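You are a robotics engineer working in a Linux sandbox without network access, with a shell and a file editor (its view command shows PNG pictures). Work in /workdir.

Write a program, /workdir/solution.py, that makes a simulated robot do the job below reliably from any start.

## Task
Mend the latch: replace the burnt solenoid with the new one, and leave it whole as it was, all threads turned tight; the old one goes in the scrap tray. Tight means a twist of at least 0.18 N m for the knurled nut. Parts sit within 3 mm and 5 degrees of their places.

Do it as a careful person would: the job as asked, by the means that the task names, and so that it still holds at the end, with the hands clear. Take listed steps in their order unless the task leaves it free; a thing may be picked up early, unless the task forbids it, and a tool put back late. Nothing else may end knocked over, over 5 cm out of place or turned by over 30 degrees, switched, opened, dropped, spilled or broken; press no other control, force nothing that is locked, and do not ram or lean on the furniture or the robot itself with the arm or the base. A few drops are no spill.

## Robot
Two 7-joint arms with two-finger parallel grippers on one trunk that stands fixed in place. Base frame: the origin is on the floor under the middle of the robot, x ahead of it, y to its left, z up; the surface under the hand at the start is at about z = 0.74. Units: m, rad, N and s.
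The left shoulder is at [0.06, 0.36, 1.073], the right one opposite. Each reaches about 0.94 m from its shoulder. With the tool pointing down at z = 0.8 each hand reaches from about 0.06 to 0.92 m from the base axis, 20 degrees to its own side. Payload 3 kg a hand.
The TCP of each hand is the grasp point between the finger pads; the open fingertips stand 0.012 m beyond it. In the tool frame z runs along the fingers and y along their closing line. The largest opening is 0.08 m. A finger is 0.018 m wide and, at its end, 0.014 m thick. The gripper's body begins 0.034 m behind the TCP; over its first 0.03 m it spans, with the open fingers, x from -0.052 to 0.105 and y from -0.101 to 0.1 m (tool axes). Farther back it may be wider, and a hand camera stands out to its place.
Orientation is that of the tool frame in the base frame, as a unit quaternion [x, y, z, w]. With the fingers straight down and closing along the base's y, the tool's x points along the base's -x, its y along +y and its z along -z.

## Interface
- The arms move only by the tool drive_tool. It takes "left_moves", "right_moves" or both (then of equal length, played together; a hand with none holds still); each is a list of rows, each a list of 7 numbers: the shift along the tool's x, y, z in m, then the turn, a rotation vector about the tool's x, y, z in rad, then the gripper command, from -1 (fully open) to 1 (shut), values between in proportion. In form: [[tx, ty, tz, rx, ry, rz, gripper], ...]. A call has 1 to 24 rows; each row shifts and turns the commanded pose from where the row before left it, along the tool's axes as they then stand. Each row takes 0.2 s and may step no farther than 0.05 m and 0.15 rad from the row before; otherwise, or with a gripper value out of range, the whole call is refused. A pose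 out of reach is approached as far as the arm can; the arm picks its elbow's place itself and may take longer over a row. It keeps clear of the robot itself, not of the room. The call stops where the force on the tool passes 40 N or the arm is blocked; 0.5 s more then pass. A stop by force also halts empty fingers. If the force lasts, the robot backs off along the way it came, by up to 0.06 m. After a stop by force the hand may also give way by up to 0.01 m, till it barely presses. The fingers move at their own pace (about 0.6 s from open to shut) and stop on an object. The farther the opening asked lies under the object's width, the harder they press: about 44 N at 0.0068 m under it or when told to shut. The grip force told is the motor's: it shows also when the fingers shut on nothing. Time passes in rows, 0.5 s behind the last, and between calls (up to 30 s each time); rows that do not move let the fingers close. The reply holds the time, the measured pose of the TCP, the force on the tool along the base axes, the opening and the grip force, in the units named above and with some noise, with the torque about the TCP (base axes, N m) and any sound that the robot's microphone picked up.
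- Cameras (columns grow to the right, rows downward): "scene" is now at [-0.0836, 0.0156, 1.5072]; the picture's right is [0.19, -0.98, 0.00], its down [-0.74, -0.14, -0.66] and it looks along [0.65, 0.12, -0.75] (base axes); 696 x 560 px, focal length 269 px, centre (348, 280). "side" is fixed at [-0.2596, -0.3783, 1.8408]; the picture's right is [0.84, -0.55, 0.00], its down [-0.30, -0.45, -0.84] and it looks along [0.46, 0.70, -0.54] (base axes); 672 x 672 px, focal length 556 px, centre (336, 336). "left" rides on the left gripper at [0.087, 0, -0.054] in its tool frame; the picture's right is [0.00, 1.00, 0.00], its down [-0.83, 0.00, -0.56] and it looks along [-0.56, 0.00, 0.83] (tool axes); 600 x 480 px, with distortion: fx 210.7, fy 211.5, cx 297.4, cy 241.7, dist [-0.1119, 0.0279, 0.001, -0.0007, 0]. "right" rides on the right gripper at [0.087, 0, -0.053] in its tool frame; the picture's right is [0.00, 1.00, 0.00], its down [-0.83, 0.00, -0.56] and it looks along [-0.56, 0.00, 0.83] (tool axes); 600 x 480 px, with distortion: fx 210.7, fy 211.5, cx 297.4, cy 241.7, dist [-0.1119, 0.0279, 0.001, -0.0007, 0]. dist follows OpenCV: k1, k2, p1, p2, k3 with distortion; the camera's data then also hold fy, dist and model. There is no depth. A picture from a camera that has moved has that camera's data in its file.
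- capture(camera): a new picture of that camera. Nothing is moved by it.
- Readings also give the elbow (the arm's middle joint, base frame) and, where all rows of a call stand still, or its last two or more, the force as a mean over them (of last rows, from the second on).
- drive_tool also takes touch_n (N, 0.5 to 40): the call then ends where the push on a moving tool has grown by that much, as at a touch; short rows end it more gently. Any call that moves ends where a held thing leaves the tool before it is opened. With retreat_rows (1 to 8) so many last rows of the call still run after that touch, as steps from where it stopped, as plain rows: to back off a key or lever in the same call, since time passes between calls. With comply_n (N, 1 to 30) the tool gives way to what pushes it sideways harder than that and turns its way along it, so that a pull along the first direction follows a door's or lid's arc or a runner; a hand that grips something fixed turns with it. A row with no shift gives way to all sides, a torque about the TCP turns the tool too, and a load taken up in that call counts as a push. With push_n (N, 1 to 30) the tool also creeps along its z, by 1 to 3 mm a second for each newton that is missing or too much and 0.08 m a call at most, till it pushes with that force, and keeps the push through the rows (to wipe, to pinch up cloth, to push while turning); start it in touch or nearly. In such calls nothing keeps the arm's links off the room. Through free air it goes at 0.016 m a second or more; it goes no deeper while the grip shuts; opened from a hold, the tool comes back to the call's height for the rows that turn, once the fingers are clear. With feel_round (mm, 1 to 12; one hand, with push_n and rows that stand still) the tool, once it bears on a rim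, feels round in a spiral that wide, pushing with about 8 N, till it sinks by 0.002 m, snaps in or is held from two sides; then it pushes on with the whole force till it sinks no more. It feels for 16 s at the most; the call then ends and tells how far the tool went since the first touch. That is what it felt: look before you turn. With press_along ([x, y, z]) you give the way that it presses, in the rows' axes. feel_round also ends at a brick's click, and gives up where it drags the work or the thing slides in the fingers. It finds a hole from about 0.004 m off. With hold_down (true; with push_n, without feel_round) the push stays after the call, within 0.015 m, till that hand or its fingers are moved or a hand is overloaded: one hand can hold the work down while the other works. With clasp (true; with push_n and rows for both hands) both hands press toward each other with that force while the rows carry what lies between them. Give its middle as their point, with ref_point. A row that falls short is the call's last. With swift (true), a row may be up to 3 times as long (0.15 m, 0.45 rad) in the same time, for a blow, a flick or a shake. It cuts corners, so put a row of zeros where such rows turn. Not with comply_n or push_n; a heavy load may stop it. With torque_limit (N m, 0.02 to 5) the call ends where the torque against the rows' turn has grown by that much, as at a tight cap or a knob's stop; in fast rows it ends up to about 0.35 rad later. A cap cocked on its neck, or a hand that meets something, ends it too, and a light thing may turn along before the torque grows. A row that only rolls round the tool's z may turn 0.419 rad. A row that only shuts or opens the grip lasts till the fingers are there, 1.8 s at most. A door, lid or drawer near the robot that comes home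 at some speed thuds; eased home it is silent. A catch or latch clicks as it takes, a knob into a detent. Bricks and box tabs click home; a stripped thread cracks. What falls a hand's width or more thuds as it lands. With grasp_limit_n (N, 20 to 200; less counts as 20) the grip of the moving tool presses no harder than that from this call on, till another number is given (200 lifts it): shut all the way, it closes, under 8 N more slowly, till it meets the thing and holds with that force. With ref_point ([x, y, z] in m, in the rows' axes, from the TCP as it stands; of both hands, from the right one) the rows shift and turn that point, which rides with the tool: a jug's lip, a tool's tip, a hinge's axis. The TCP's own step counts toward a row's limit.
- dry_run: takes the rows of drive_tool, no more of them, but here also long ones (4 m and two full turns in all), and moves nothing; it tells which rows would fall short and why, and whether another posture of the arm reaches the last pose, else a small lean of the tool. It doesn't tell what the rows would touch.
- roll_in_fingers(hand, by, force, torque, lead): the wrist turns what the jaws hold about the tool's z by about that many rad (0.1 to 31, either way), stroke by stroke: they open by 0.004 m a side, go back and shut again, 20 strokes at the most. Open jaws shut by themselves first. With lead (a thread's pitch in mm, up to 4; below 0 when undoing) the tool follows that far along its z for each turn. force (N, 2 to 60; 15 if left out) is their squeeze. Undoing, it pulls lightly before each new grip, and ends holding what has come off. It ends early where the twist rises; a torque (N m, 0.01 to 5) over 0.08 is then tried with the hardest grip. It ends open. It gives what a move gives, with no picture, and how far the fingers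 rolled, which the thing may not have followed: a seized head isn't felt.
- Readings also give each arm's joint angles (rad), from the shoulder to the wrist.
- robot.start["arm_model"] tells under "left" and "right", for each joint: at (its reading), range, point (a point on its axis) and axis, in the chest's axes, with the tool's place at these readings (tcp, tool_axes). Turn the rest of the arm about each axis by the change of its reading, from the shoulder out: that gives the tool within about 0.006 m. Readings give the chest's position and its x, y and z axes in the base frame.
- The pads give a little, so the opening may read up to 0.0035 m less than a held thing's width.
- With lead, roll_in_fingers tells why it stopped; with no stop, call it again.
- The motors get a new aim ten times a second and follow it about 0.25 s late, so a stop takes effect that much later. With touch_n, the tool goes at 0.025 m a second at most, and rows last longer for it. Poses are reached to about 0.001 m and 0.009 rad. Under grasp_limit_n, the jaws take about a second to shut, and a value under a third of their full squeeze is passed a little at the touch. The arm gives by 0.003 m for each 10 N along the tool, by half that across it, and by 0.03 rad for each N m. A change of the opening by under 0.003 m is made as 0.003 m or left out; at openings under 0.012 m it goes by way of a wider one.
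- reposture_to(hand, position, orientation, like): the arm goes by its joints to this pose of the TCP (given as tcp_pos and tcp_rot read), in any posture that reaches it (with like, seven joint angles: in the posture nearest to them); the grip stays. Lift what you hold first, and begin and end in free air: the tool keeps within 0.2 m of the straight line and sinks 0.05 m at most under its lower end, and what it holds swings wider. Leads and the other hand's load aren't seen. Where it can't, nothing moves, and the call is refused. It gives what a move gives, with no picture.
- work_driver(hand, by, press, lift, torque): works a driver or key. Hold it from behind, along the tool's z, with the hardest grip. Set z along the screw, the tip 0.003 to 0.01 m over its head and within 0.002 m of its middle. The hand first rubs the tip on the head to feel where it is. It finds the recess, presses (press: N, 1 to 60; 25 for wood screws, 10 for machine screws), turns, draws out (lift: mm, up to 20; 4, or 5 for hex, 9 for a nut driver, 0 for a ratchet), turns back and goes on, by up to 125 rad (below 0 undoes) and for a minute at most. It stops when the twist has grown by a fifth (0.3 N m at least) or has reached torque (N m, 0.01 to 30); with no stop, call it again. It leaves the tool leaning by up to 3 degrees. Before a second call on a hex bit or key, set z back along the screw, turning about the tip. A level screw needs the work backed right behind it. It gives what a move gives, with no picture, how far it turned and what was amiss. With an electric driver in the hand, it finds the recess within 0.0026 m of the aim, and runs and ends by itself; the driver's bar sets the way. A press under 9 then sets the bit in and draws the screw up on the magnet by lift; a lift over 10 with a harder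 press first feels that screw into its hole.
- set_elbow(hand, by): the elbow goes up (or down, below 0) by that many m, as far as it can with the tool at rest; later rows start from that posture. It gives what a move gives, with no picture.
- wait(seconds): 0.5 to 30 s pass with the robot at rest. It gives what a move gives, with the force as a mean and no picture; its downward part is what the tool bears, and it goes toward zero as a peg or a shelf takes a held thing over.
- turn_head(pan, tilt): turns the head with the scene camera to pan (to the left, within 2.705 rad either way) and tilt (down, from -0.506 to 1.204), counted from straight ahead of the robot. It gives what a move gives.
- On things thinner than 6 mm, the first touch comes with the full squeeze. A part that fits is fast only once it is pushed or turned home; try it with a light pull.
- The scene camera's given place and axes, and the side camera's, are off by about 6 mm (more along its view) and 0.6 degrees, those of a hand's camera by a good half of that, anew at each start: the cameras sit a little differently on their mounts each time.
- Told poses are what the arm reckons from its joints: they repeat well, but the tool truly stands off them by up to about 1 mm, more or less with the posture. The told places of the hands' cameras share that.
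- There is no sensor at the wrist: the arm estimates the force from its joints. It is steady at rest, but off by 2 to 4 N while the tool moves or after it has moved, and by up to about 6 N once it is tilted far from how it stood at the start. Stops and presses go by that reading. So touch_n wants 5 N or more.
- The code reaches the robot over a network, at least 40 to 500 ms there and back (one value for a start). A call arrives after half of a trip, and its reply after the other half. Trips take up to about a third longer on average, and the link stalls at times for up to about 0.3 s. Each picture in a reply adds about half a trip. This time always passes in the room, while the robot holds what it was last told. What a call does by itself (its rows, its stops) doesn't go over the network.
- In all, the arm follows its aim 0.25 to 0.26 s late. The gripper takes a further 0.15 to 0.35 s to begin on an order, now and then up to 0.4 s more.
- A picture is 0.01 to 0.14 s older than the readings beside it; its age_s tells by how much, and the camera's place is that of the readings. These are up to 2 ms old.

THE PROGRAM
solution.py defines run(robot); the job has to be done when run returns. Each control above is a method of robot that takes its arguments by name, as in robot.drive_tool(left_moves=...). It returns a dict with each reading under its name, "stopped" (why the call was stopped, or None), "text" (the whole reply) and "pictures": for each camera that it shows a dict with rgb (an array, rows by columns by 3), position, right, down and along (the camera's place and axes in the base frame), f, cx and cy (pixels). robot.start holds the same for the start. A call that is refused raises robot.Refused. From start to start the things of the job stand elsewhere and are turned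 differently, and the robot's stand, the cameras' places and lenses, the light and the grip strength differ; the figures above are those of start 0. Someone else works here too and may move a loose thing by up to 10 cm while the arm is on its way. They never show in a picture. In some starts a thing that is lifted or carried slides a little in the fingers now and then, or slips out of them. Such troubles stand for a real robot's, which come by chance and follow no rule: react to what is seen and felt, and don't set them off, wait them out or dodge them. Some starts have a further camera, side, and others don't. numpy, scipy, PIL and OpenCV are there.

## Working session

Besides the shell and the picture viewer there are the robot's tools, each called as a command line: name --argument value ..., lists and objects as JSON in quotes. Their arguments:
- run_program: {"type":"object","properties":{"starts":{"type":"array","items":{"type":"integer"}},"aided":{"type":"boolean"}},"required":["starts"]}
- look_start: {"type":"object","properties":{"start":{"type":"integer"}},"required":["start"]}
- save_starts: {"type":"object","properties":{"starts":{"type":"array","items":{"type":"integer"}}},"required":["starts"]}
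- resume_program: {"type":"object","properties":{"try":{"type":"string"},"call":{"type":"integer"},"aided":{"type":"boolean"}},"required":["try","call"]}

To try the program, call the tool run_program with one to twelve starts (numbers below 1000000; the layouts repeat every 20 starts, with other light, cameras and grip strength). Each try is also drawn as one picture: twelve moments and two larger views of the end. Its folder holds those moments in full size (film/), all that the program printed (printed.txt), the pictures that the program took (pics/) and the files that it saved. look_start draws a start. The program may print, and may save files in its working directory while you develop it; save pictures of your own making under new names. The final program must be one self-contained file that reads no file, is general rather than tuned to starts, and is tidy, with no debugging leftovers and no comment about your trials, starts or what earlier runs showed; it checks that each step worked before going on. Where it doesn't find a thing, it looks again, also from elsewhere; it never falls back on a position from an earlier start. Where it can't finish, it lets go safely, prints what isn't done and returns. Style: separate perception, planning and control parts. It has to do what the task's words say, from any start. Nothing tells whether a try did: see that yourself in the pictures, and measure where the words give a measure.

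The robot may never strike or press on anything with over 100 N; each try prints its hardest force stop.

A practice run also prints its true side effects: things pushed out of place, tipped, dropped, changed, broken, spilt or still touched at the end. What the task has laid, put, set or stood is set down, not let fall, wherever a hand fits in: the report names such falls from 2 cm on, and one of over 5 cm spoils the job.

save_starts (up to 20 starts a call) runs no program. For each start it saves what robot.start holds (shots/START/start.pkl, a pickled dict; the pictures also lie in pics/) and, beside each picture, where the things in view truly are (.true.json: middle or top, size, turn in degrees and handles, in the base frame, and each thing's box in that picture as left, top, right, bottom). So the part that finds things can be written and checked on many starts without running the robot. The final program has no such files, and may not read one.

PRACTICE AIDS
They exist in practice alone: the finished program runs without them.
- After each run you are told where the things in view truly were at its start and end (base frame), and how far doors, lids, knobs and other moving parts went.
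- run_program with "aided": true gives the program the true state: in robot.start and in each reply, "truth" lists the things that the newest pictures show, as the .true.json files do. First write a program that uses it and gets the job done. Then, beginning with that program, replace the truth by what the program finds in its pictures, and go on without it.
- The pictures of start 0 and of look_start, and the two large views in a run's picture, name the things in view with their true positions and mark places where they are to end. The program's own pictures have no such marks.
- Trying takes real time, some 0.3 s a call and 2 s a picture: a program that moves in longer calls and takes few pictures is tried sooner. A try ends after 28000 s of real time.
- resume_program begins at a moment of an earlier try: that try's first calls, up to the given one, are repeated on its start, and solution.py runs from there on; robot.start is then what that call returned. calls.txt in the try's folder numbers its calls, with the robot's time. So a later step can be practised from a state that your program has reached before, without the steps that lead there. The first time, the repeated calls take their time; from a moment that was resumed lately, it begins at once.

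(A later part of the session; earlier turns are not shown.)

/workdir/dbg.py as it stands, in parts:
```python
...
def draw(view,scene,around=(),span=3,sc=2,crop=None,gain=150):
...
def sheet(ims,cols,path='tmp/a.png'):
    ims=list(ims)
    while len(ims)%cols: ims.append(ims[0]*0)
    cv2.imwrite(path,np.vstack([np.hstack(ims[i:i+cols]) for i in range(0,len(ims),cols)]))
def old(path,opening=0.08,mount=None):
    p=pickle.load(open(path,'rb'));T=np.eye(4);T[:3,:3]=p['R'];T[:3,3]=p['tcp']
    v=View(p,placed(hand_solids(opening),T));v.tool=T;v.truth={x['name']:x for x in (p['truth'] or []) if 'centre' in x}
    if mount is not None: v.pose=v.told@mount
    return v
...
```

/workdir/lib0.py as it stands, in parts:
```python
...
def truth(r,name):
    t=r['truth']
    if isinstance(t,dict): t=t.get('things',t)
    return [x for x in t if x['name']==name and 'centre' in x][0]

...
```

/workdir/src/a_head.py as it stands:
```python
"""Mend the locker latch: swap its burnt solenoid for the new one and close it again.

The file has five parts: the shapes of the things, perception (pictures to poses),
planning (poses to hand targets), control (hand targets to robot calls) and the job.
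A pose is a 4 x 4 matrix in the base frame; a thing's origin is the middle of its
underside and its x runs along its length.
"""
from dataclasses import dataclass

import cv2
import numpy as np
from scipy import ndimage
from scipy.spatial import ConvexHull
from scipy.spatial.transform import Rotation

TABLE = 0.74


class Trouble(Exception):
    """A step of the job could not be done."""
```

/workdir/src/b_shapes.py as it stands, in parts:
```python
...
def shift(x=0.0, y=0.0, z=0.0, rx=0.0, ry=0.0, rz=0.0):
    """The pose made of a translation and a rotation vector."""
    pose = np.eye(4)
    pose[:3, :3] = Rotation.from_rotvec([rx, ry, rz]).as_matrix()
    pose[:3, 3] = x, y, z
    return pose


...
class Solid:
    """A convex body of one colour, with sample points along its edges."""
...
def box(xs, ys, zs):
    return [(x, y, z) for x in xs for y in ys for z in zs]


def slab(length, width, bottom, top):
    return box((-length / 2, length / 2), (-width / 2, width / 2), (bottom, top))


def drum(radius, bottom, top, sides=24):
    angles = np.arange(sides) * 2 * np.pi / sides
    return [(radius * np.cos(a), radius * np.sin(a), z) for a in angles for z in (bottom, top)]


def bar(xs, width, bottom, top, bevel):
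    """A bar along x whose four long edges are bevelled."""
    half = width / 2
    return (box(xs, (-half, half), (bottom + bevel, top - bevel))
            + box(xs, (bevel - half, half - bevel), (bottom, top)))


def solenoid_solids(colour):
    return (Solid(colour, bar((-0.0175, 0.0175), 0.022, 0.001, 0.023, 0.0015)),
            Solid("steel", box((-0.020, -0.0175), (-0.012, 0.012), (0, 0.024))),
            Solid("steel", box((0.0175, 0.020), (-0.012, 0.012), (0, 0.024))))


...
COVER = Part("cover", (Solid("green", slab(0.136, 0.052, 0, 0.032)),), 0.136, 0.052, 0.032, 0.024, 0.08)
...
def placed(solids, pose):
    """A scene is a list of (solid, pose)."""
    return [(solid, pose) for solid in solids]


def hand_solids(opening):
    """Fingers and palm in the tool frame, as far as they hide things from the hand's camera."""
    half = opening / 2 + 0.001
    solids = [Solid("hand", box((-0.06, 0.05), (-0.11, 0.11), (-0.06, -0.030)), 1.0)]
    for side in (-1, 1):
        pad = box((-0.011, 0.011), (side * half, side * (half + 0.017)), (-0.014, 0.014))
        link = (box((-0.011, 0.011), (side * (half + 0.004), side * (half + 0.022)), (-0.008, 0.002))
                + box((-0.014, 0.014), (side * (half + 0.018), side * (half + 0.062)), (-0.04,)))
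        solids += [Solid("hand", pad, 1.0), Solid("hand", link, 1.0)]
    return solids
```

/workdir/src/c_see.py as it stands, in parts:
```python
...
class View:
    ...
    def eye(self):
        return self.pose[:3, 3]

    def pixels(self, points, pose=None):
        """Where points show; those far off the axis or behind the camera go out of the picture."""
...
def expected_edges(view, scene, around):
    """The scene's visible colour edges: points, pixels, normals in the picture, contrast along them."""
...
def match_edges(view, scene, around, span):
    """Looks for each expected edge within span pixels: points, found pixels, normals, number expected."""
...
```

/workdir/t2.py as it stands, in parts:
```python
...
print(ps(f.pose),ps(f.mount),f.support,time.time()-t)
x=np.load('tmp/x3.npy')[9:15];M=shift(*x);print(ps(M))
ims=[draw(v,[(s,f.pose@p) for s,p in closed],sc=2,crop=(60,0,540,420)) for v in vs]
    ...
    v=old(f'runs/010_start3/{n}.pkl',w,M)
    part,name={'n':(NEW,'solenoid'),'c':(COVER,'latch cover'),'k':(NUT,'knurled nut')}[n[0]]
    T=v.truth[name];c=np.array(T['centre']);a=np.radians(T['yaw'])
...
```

View /workdir/tmp/a.png

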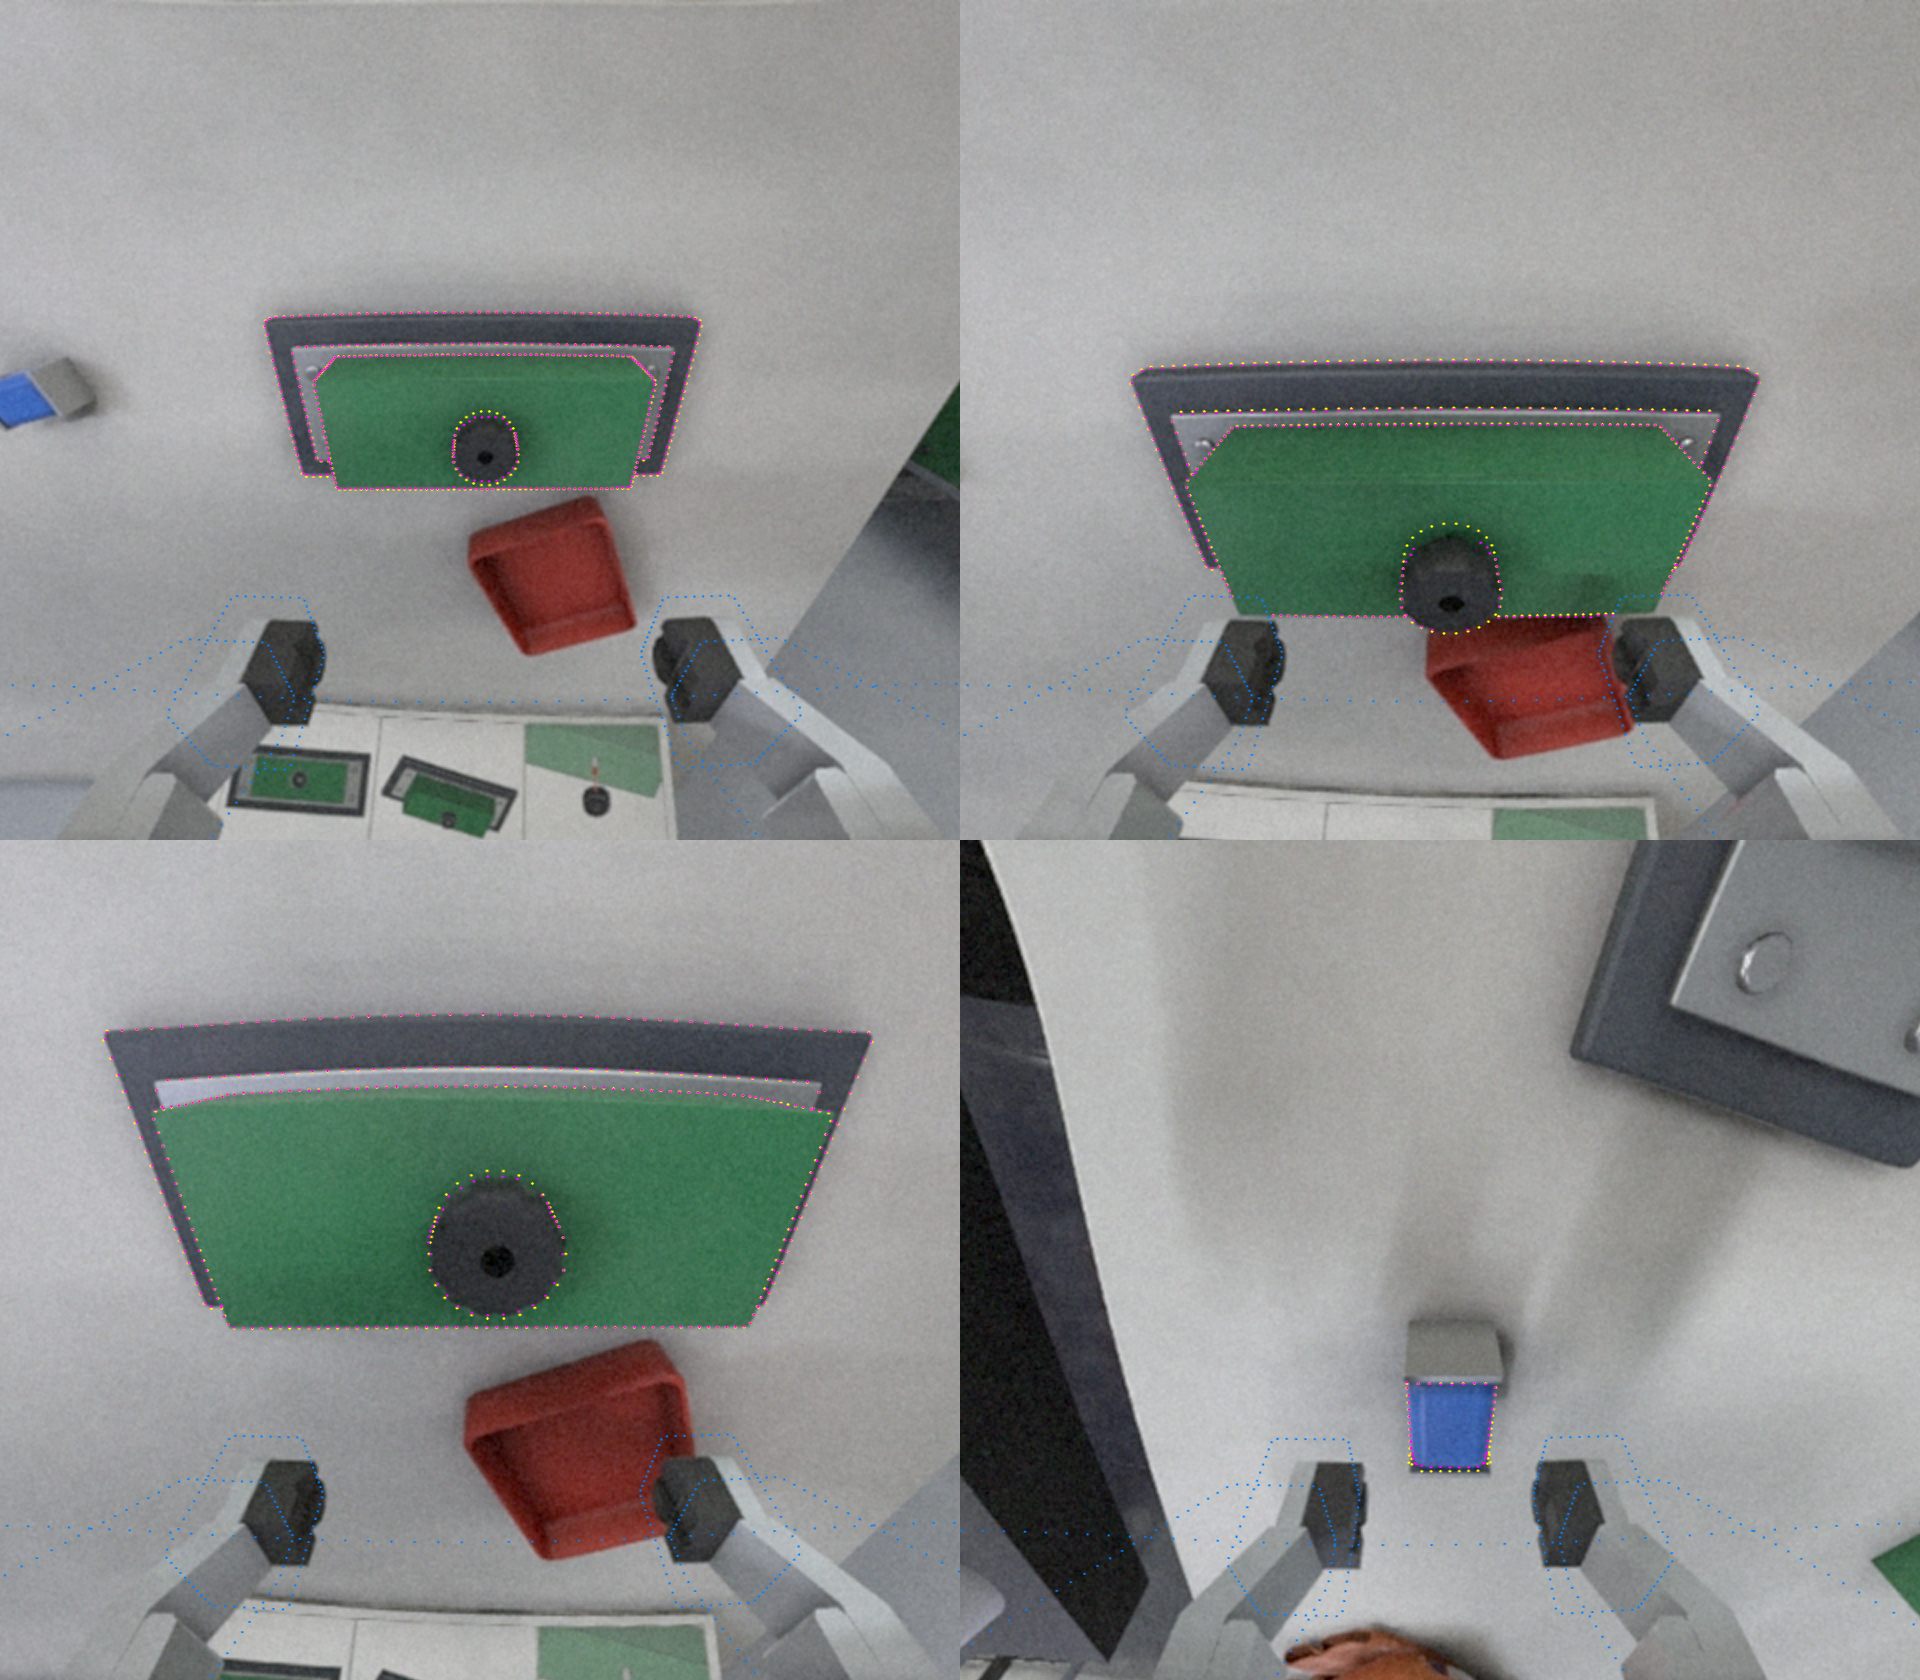

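View /workdir/tmp/b.png

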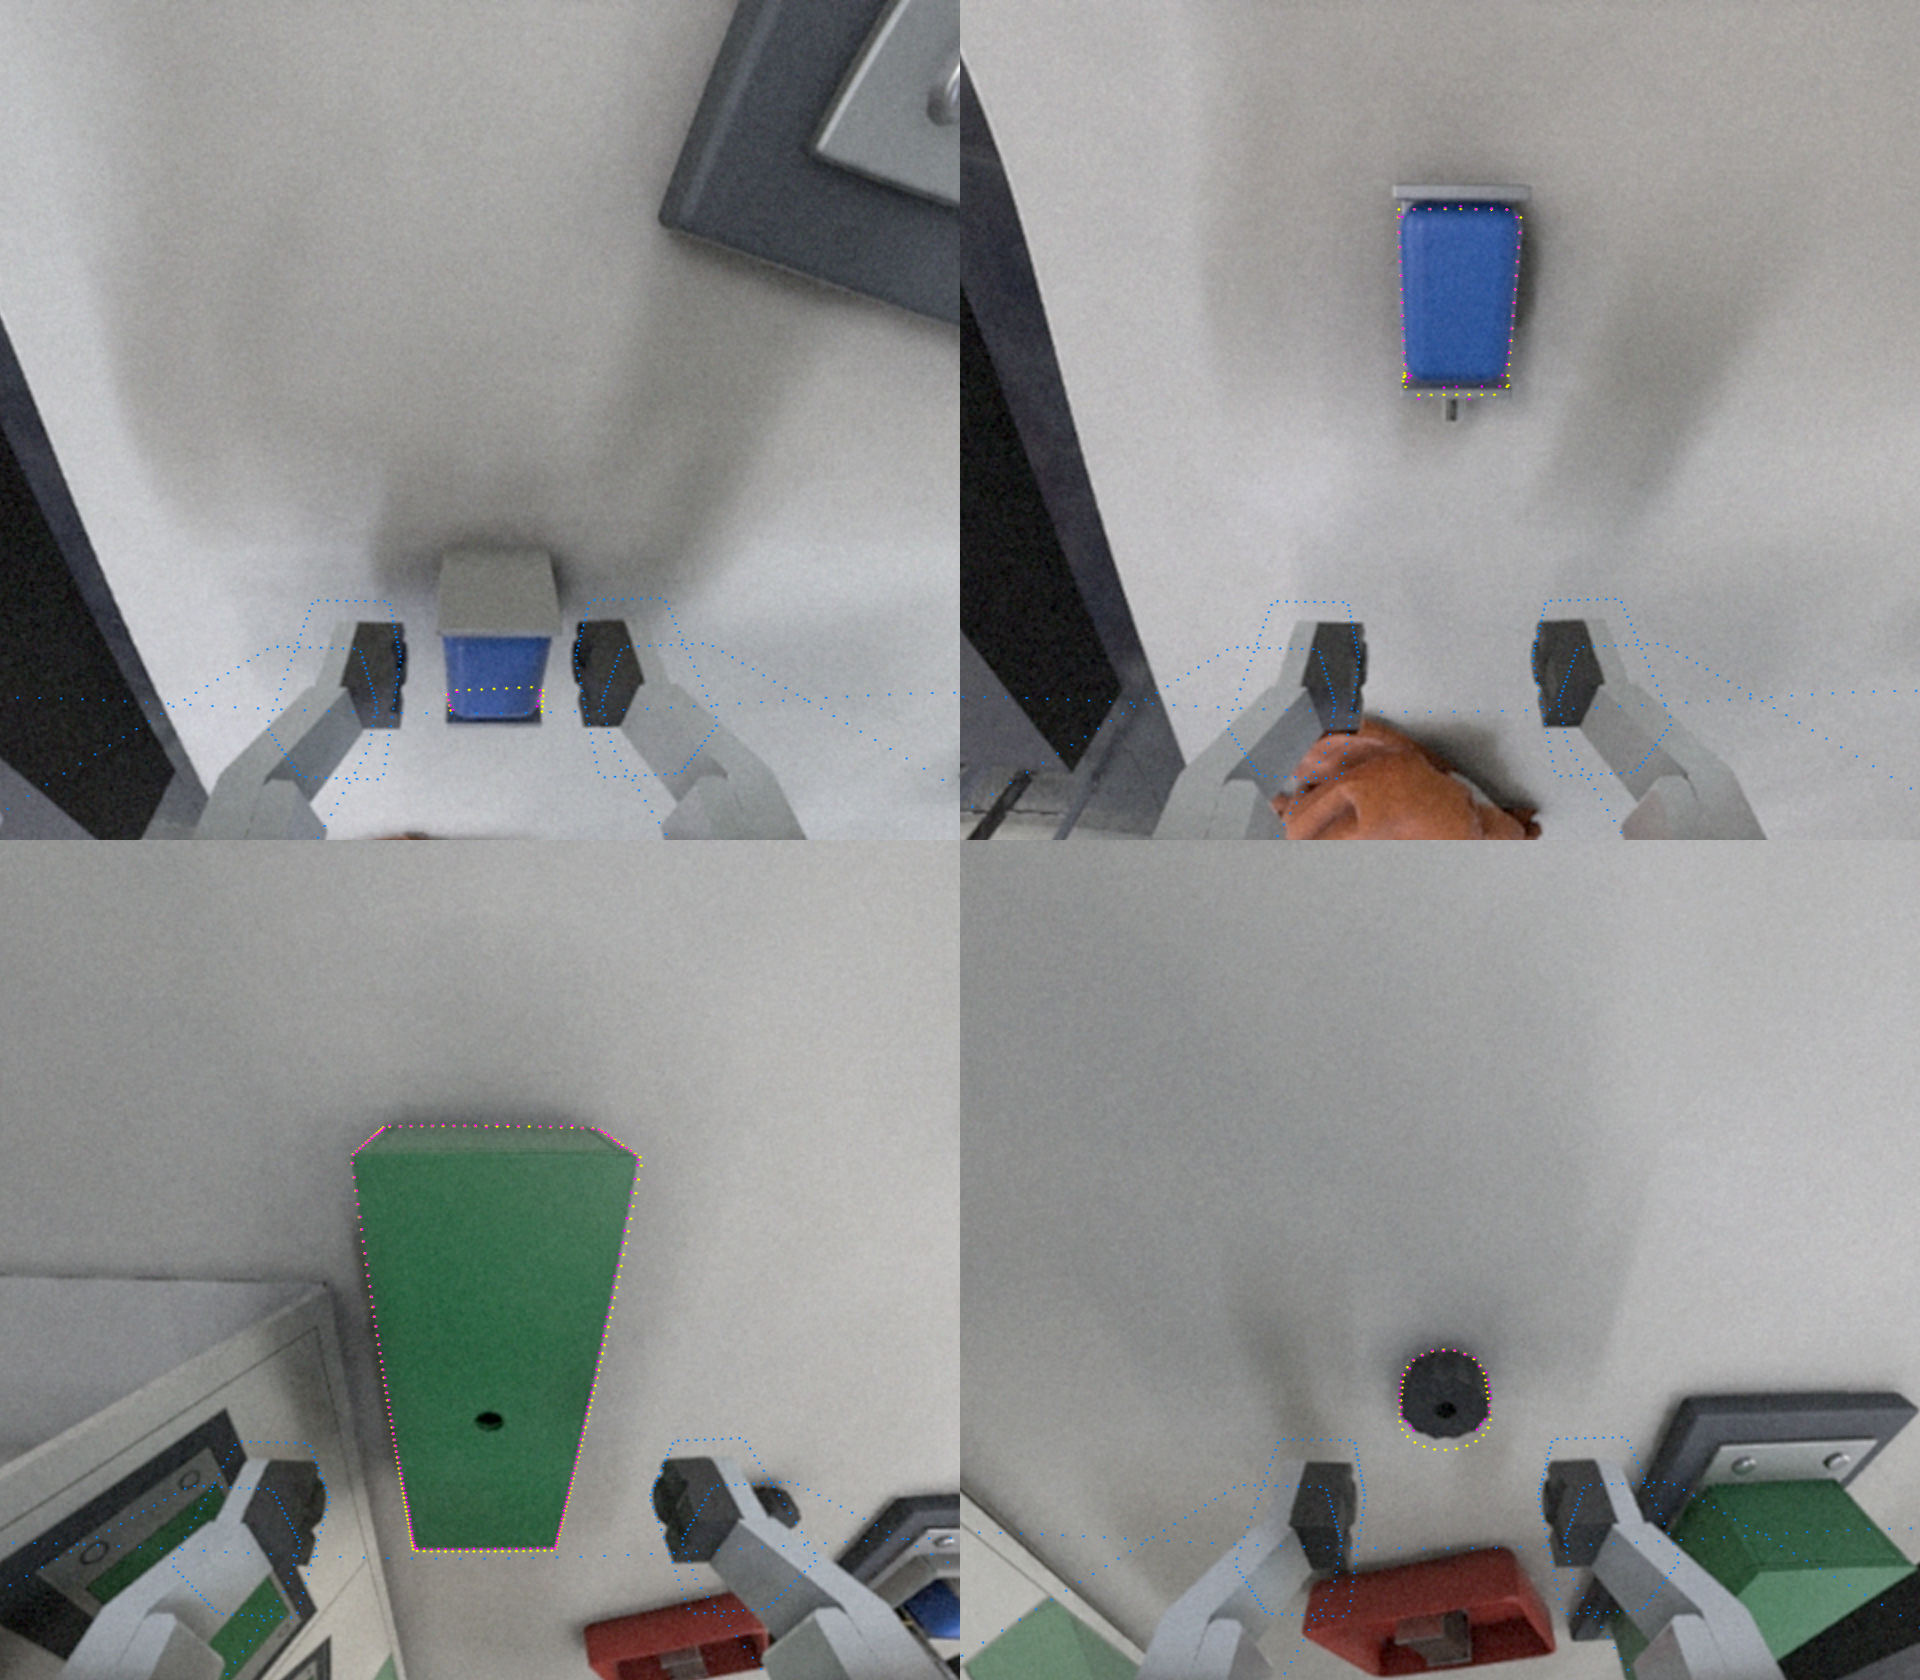

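```bash
cd /workdir; cat > t3.py <<'E'
from dbg import *
M=shift(*np.load('tmp/x3.npy')[9:15])
ims=[]
def crop(path,name,h,w=0.08):
    v=old(path,w,M);c=np.array(v.truth[name]['centre']);u=v.pixels(c[None])[0]
    im=np.clip(255*(np.clip(v.image*0.75,0,1))**0.55,0,255).astype(np.uint8)[:,:,::-1]
    im=cv2.getRectSubPix(np.ascontiguousarray(im),(2*h,2*h),(float(u[0]),float(u[1])))
    im=cv2.resize(im,(400,400),interpolation=cv2.INTER_CUBIC);cv2.putText(im,path[5:],(4,16),0,0.5,(0,255,255),1);ims.append(im)
for p in ['010_start3/k790','010_start3/k754','010_start3/c0','008_start3/o0','008_start3/o4','008_start3/e2','002_start3/latch3','010_start3/n830']:
    try: crop(f'runs/{p}.pkl','knurled nut',45)
    except Exception as e: print(p,e)
for p in ['002_start3/sol1','002_start3/sol2','002_start3/sol3','002_start3/sol4','010_start3/n1','010_start3/n764','010_start3/n4','010_start3/n6']:
    try: crop(f'runs/{p}.pkl','solenoid',70)
    except Exception as e: print(p,e)
sheet(ims,4)
E
python3 t3.py
```

```text
(no output)
```

View /workdir/tmp/a.png

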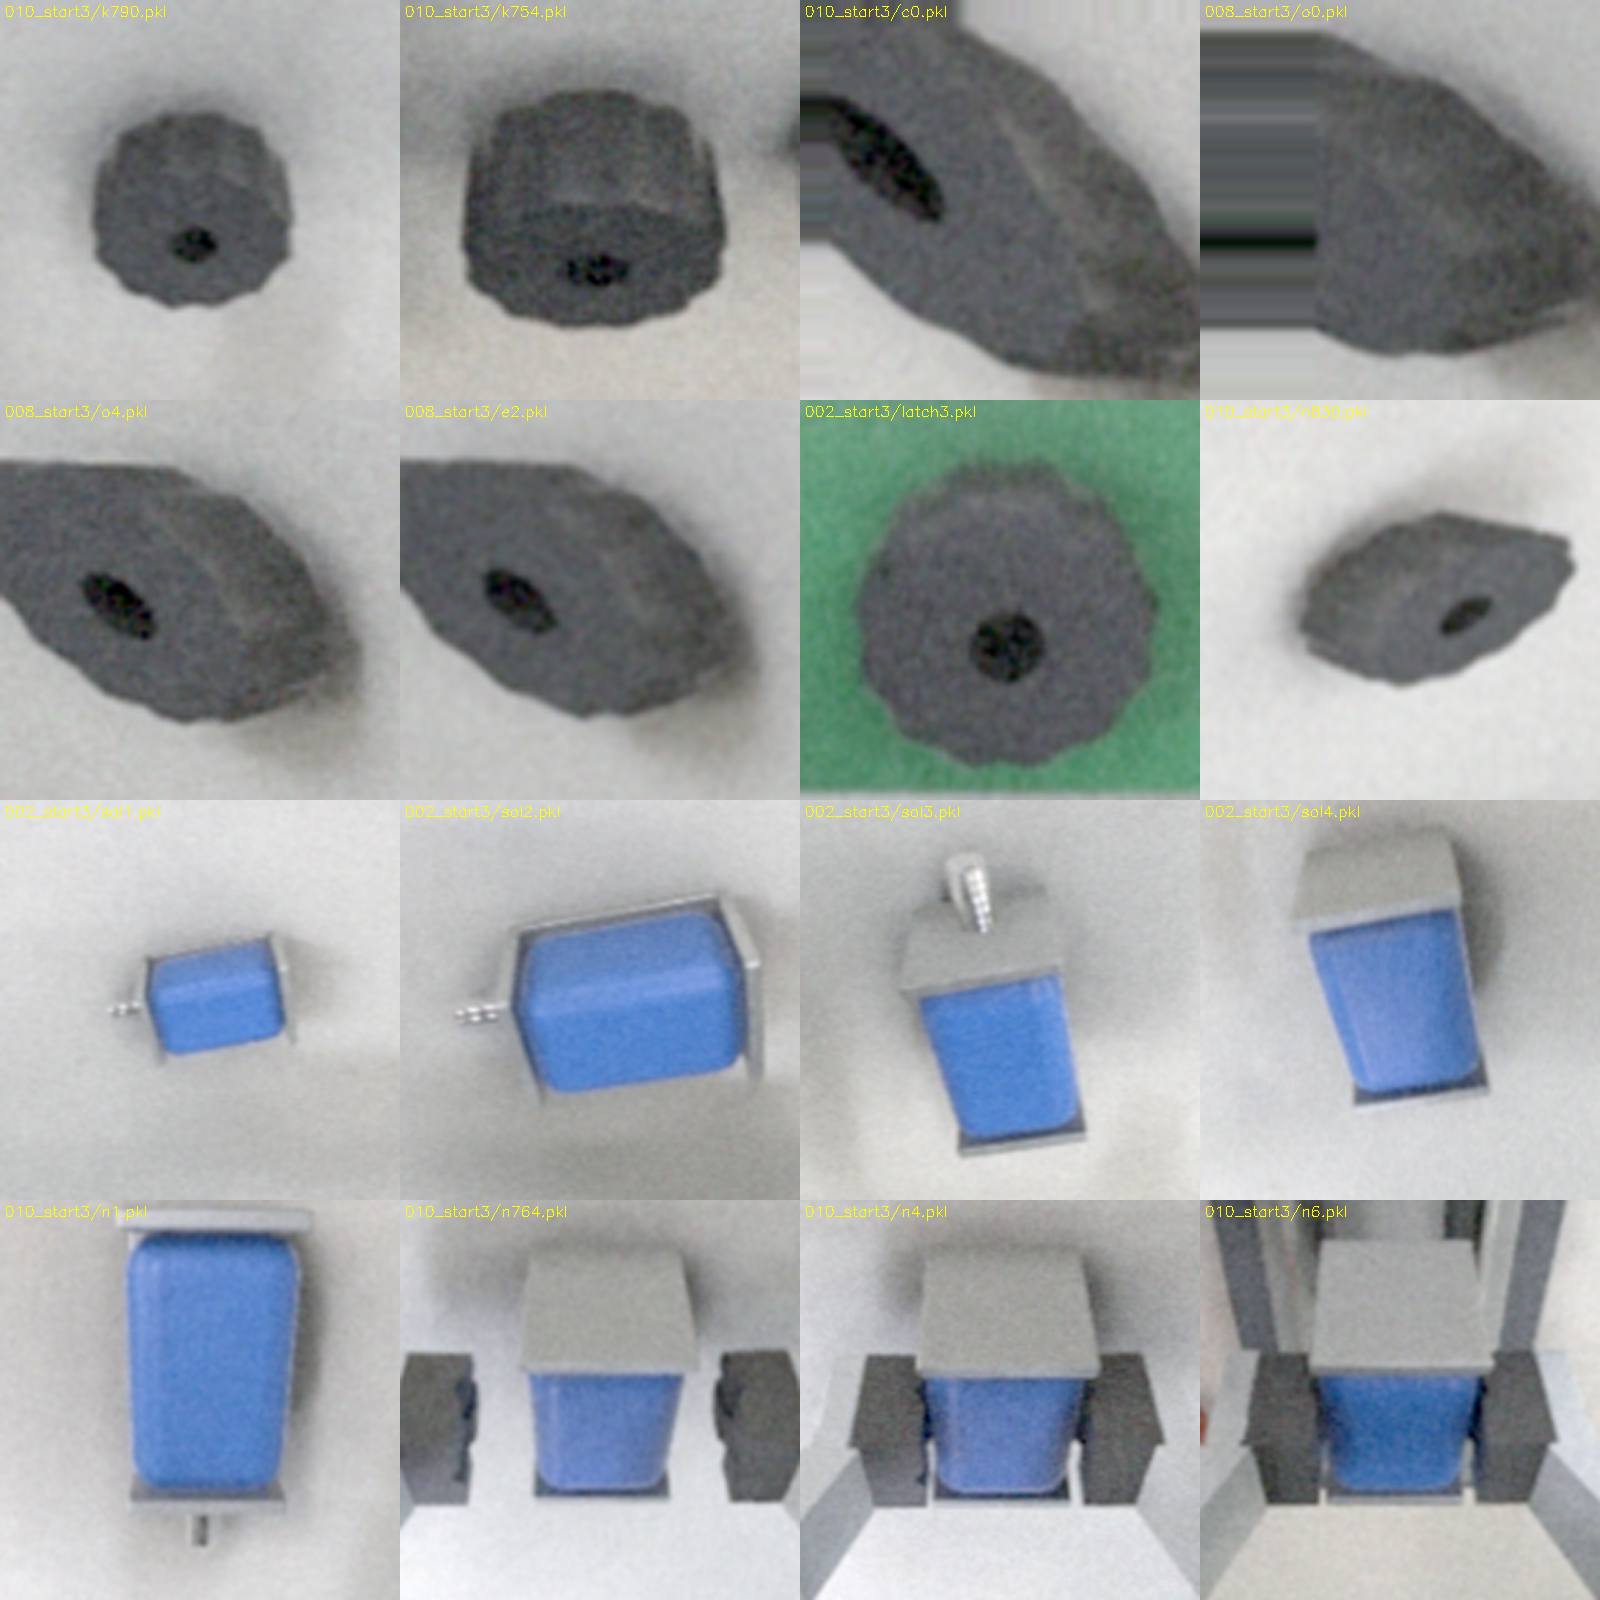

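```bash
cd /workdir; python3 - <<'E'
import re
s=open('src/b_shapes.py').read()
a=s.index('def bar(');b=s.index('def solenoid_solids')
s=s[:a]+'''def rounded(length, width, bottom, top, radius):
    """A slab with all its edges rounded."""
    ways = np.array([way for way in box(*[(-1, 0, 1)] * 3) if any(way)], float)
    ways *= radius / np.linalg.norm(ways, axis=1, keepdims=True)
    core = slab(length - 2 * radius, width - 2 * radius, bottom + radius, top - radius)
    return [np.add(corner, way) for corner in core for way in ways]


'''+s[b:]
a=s.index('    half = opening / 2');b=s.index('    return solids')
s=s[:a]+'''    half = opening / 2 - 0.001
    solids = [Solid("hand", box((-0.06, 0.03), (-0.11, 0.11), (-0.06, -0.038)), 1.0)]
    for side in (-1, 1):
        pad = box((-0.011, 0.011), (side * half, side * (half + 0.018)), (-0.008, 0.011))
        link = (box((-0.011, 0.011), (side * (half + 0.004), side * (half + 0.021)), (-0.006, 0.0))
                + box((-0.014, 0.014), (side * (half + 0.016), side * (half + 0.045)), (-0.04,)))
        solids += [Solid("hand", pad, 1.0), Solid("hand", link, 1.0)]
'''+s[b:]
s=s.replace('bar((-0.0175, 0.0175), 0.022, 0.001, 0.023, 0.0015)','rounded(0.035, 0.022, 0.002, 0.023, 0.003)')
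open('src/b_shapes.py','w').write(s)
E
cat src/a_head.py src/b_shapes.py src/c_see.py > core.py
cat > t4.py <<'E'
from dbg import *
from scipy.optimize import least_squares
M=shift(*np.load('tmp/x3.npy')[9:15])
def shapefit(groups,make,x0,name,pre):
    x=np.array(x0,float);poses=[]
    for vs,z,ar in groups:
        T=vs[0].truth[name];c=np.array(T['centre']);a=np.radians(T['yaw'])
        if name=='solenoid': c[:2]+=0.006*np.array([np.cos(a),np.sin(a)])
        poses.append(shift(c[0],c[1],z,rz=a+np.pi))
    P=np.zeros((len(groups),3));n=len(x)
    for span in (6,4,3,2,2):
        data=[[match_edges(v,placed(make(x),p@shift(q[0],q[1],rz=q[2])),ar,span) for v in vs] for (vs,z,ar),p,q in zip(groups,poses,P)]
        def res(y):
            S=make(y[:n]);o=[]
            for (vs,z,ar),p,q,ds in zip(groups,poses,y[n:].reshape(-1,3),data):
                for v,(pts,px,nn,c) in zip(vs,ds):
                    e=expected_edges(v,placed(S,p@shift(q[0],q[1],rz=q[2])),ar)
                    d=np.linalg.norm(px[:,None]-e[1][None],axis=2)+20*(1-nn@e[2].T);j=d.argmin(1)
                    o.append(((e[1][j]-px)*e[2][j]).sum(1))
            return np.concatenate(o+[(y[:n]-x0)/0.002,y[n:]/np.tile([.003,.003,.03],len(groups))])
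        y=np.r_[x,P.ravel()]
        for it in range(3):
            r=res(y);J=np.stack([(res(y+np.eye(len(y))[k]*2e-5)-r)/2e-5 for k in range(len(y))],1);J[abs(J)>2e4]=0
            w=1/(1+(r/0.7)**2);y=y-np.linalg.solve(J.T*w@J,J.T*w@r)
        x=y[:n];P=y[n:].reshape(-1,3);print(span,np.round(x*1000,2),np.median(abs(res(y))).round(2),np.round(P*[1000,1000,57.3],2).tolist())
    sheet([draw(v,placed(make(x),p@shift(q[0],q[1],rz=q[2])),ar,sc=3,crop=[int(np.clip(t,0,1e3)) for t in np.r_[np.clip(v.pixels(p[None,:3,3])[0]-(70,55),0,(460,340)),np.clip(v.pixels(p[None,:3,3])[0]-(70,55),0,(460,340))+140]]) for (vs,z,ar),p,q in zip(groups,poses,P) for v in vs],4,pre)
def sol(x): return (Solid('blue',rounded(x[0],x[1],0.002,x[2],x[3]),0.0015),Solid('steel',box((-.02,-x[4]),(-.012,.012),(0,.024)),0.0015),Solid('steel',box((.02,x[4]),(-.012,.012),(0,.024)),0.0015),Solid('steel',slab(.04,.024,0,x[5]),0.0015))
g=[([old(f'runs/002_start3/sol{i}.pkl',.08,M) for i in (1,2,3,4)],.74,[]),([old(f'runs/010_start3/{i}.pkl',.042,M) for i in ('n830','n790','n764','n1')],.74,[])]
shapefit(g,sol,[.035,.022,.023,.003,.018,.002],'solenoid','tmp/a.png')
def nut(x): return (Solid('black',drum(x[0],x[1],x[2],32),0.002),)
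g=[([old(f'runs/010_start3/{i}.pkl',.042,M) for i in ('k830','k790','k754')],.74,[]),([old(f'runs/002_start3/latch{i}.pkl',.08,M) for i in (1,2,3)],.785,placed(COVER.solids,shift(.398,.051,.753,rz=np.pi/2))),([old(f'runs/008_start3/{i}.pkl',.08,M) for i in ('e6','o4')],.74,[])]
shapefit(g,nut,[.0123,.003,.016],'knurled nut','tmp/b.png')
E
python3 t4.py; python3 -c "
import cv2,numpy as np
cv2.imwrite('tmp/a.png',np.vstack([cv2.imread('tmp/a.png'),cv2.imread('tmp/b.png')]))"
```

```text
6 [34.23 22.18 23.67  4.23 17.52  1.96] 0.53 [[0.61, 0.69, -0.61], [0.44, 0.67, -0.9]]
4 [33.78 22.35 23.75  4.33 17.53  0.98] 0.46 [[0.8, 0.76, -0.81], [0.67, 0.76, -0.71]]
3 [33.54 22.34 23.73  4.27 17.61  0.57] 0.46 [[0.9, 0.74, -0.81], [0.75, 0.81, -0.6]]
2 [33.43 22.35 23.7   4.24 17.7   0.75] 0.45 [[0.97, 0.75, -0.87], [0.8, 0.82, -0.55]]
2 [33.27 22.34 23.67  4.19 17.77  0.34] 0.44 [[1.02, 0.75, -0.91], [0.89, 0.82, -0.41]]
6 [12.35  3.18 15.03] 0.58 [[0.95, 0.78, 0.57], [0.17, -0.78, 0.25], [1.15, -0.01, -0.07]]
4 [12.43  3.85 14.99] 0.51 [[0.99, 0.46, 0.09], [0.15, -0.81, 0.03], [1.21, -0.03, 0.0]]
3 [12.52  3.92 14.83] 0.47 [[0.97, 0.54, 0.02], [0.14, -0.86, -0.04], [1.28, -0.03, 0.13]]
2 [12.55  4.01 14.78] 0.45 [[0.97, 0.55, 0.0], [0.13, -0.88, 0.3], [1.29, -0.01, -0.02]]
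2 [12.58  4.06 14.71] 0.45 [[0.96, 0.58, 0.01], [0.13, -0.93, 0.33], [1.36, -0.04, 0.19]]
```

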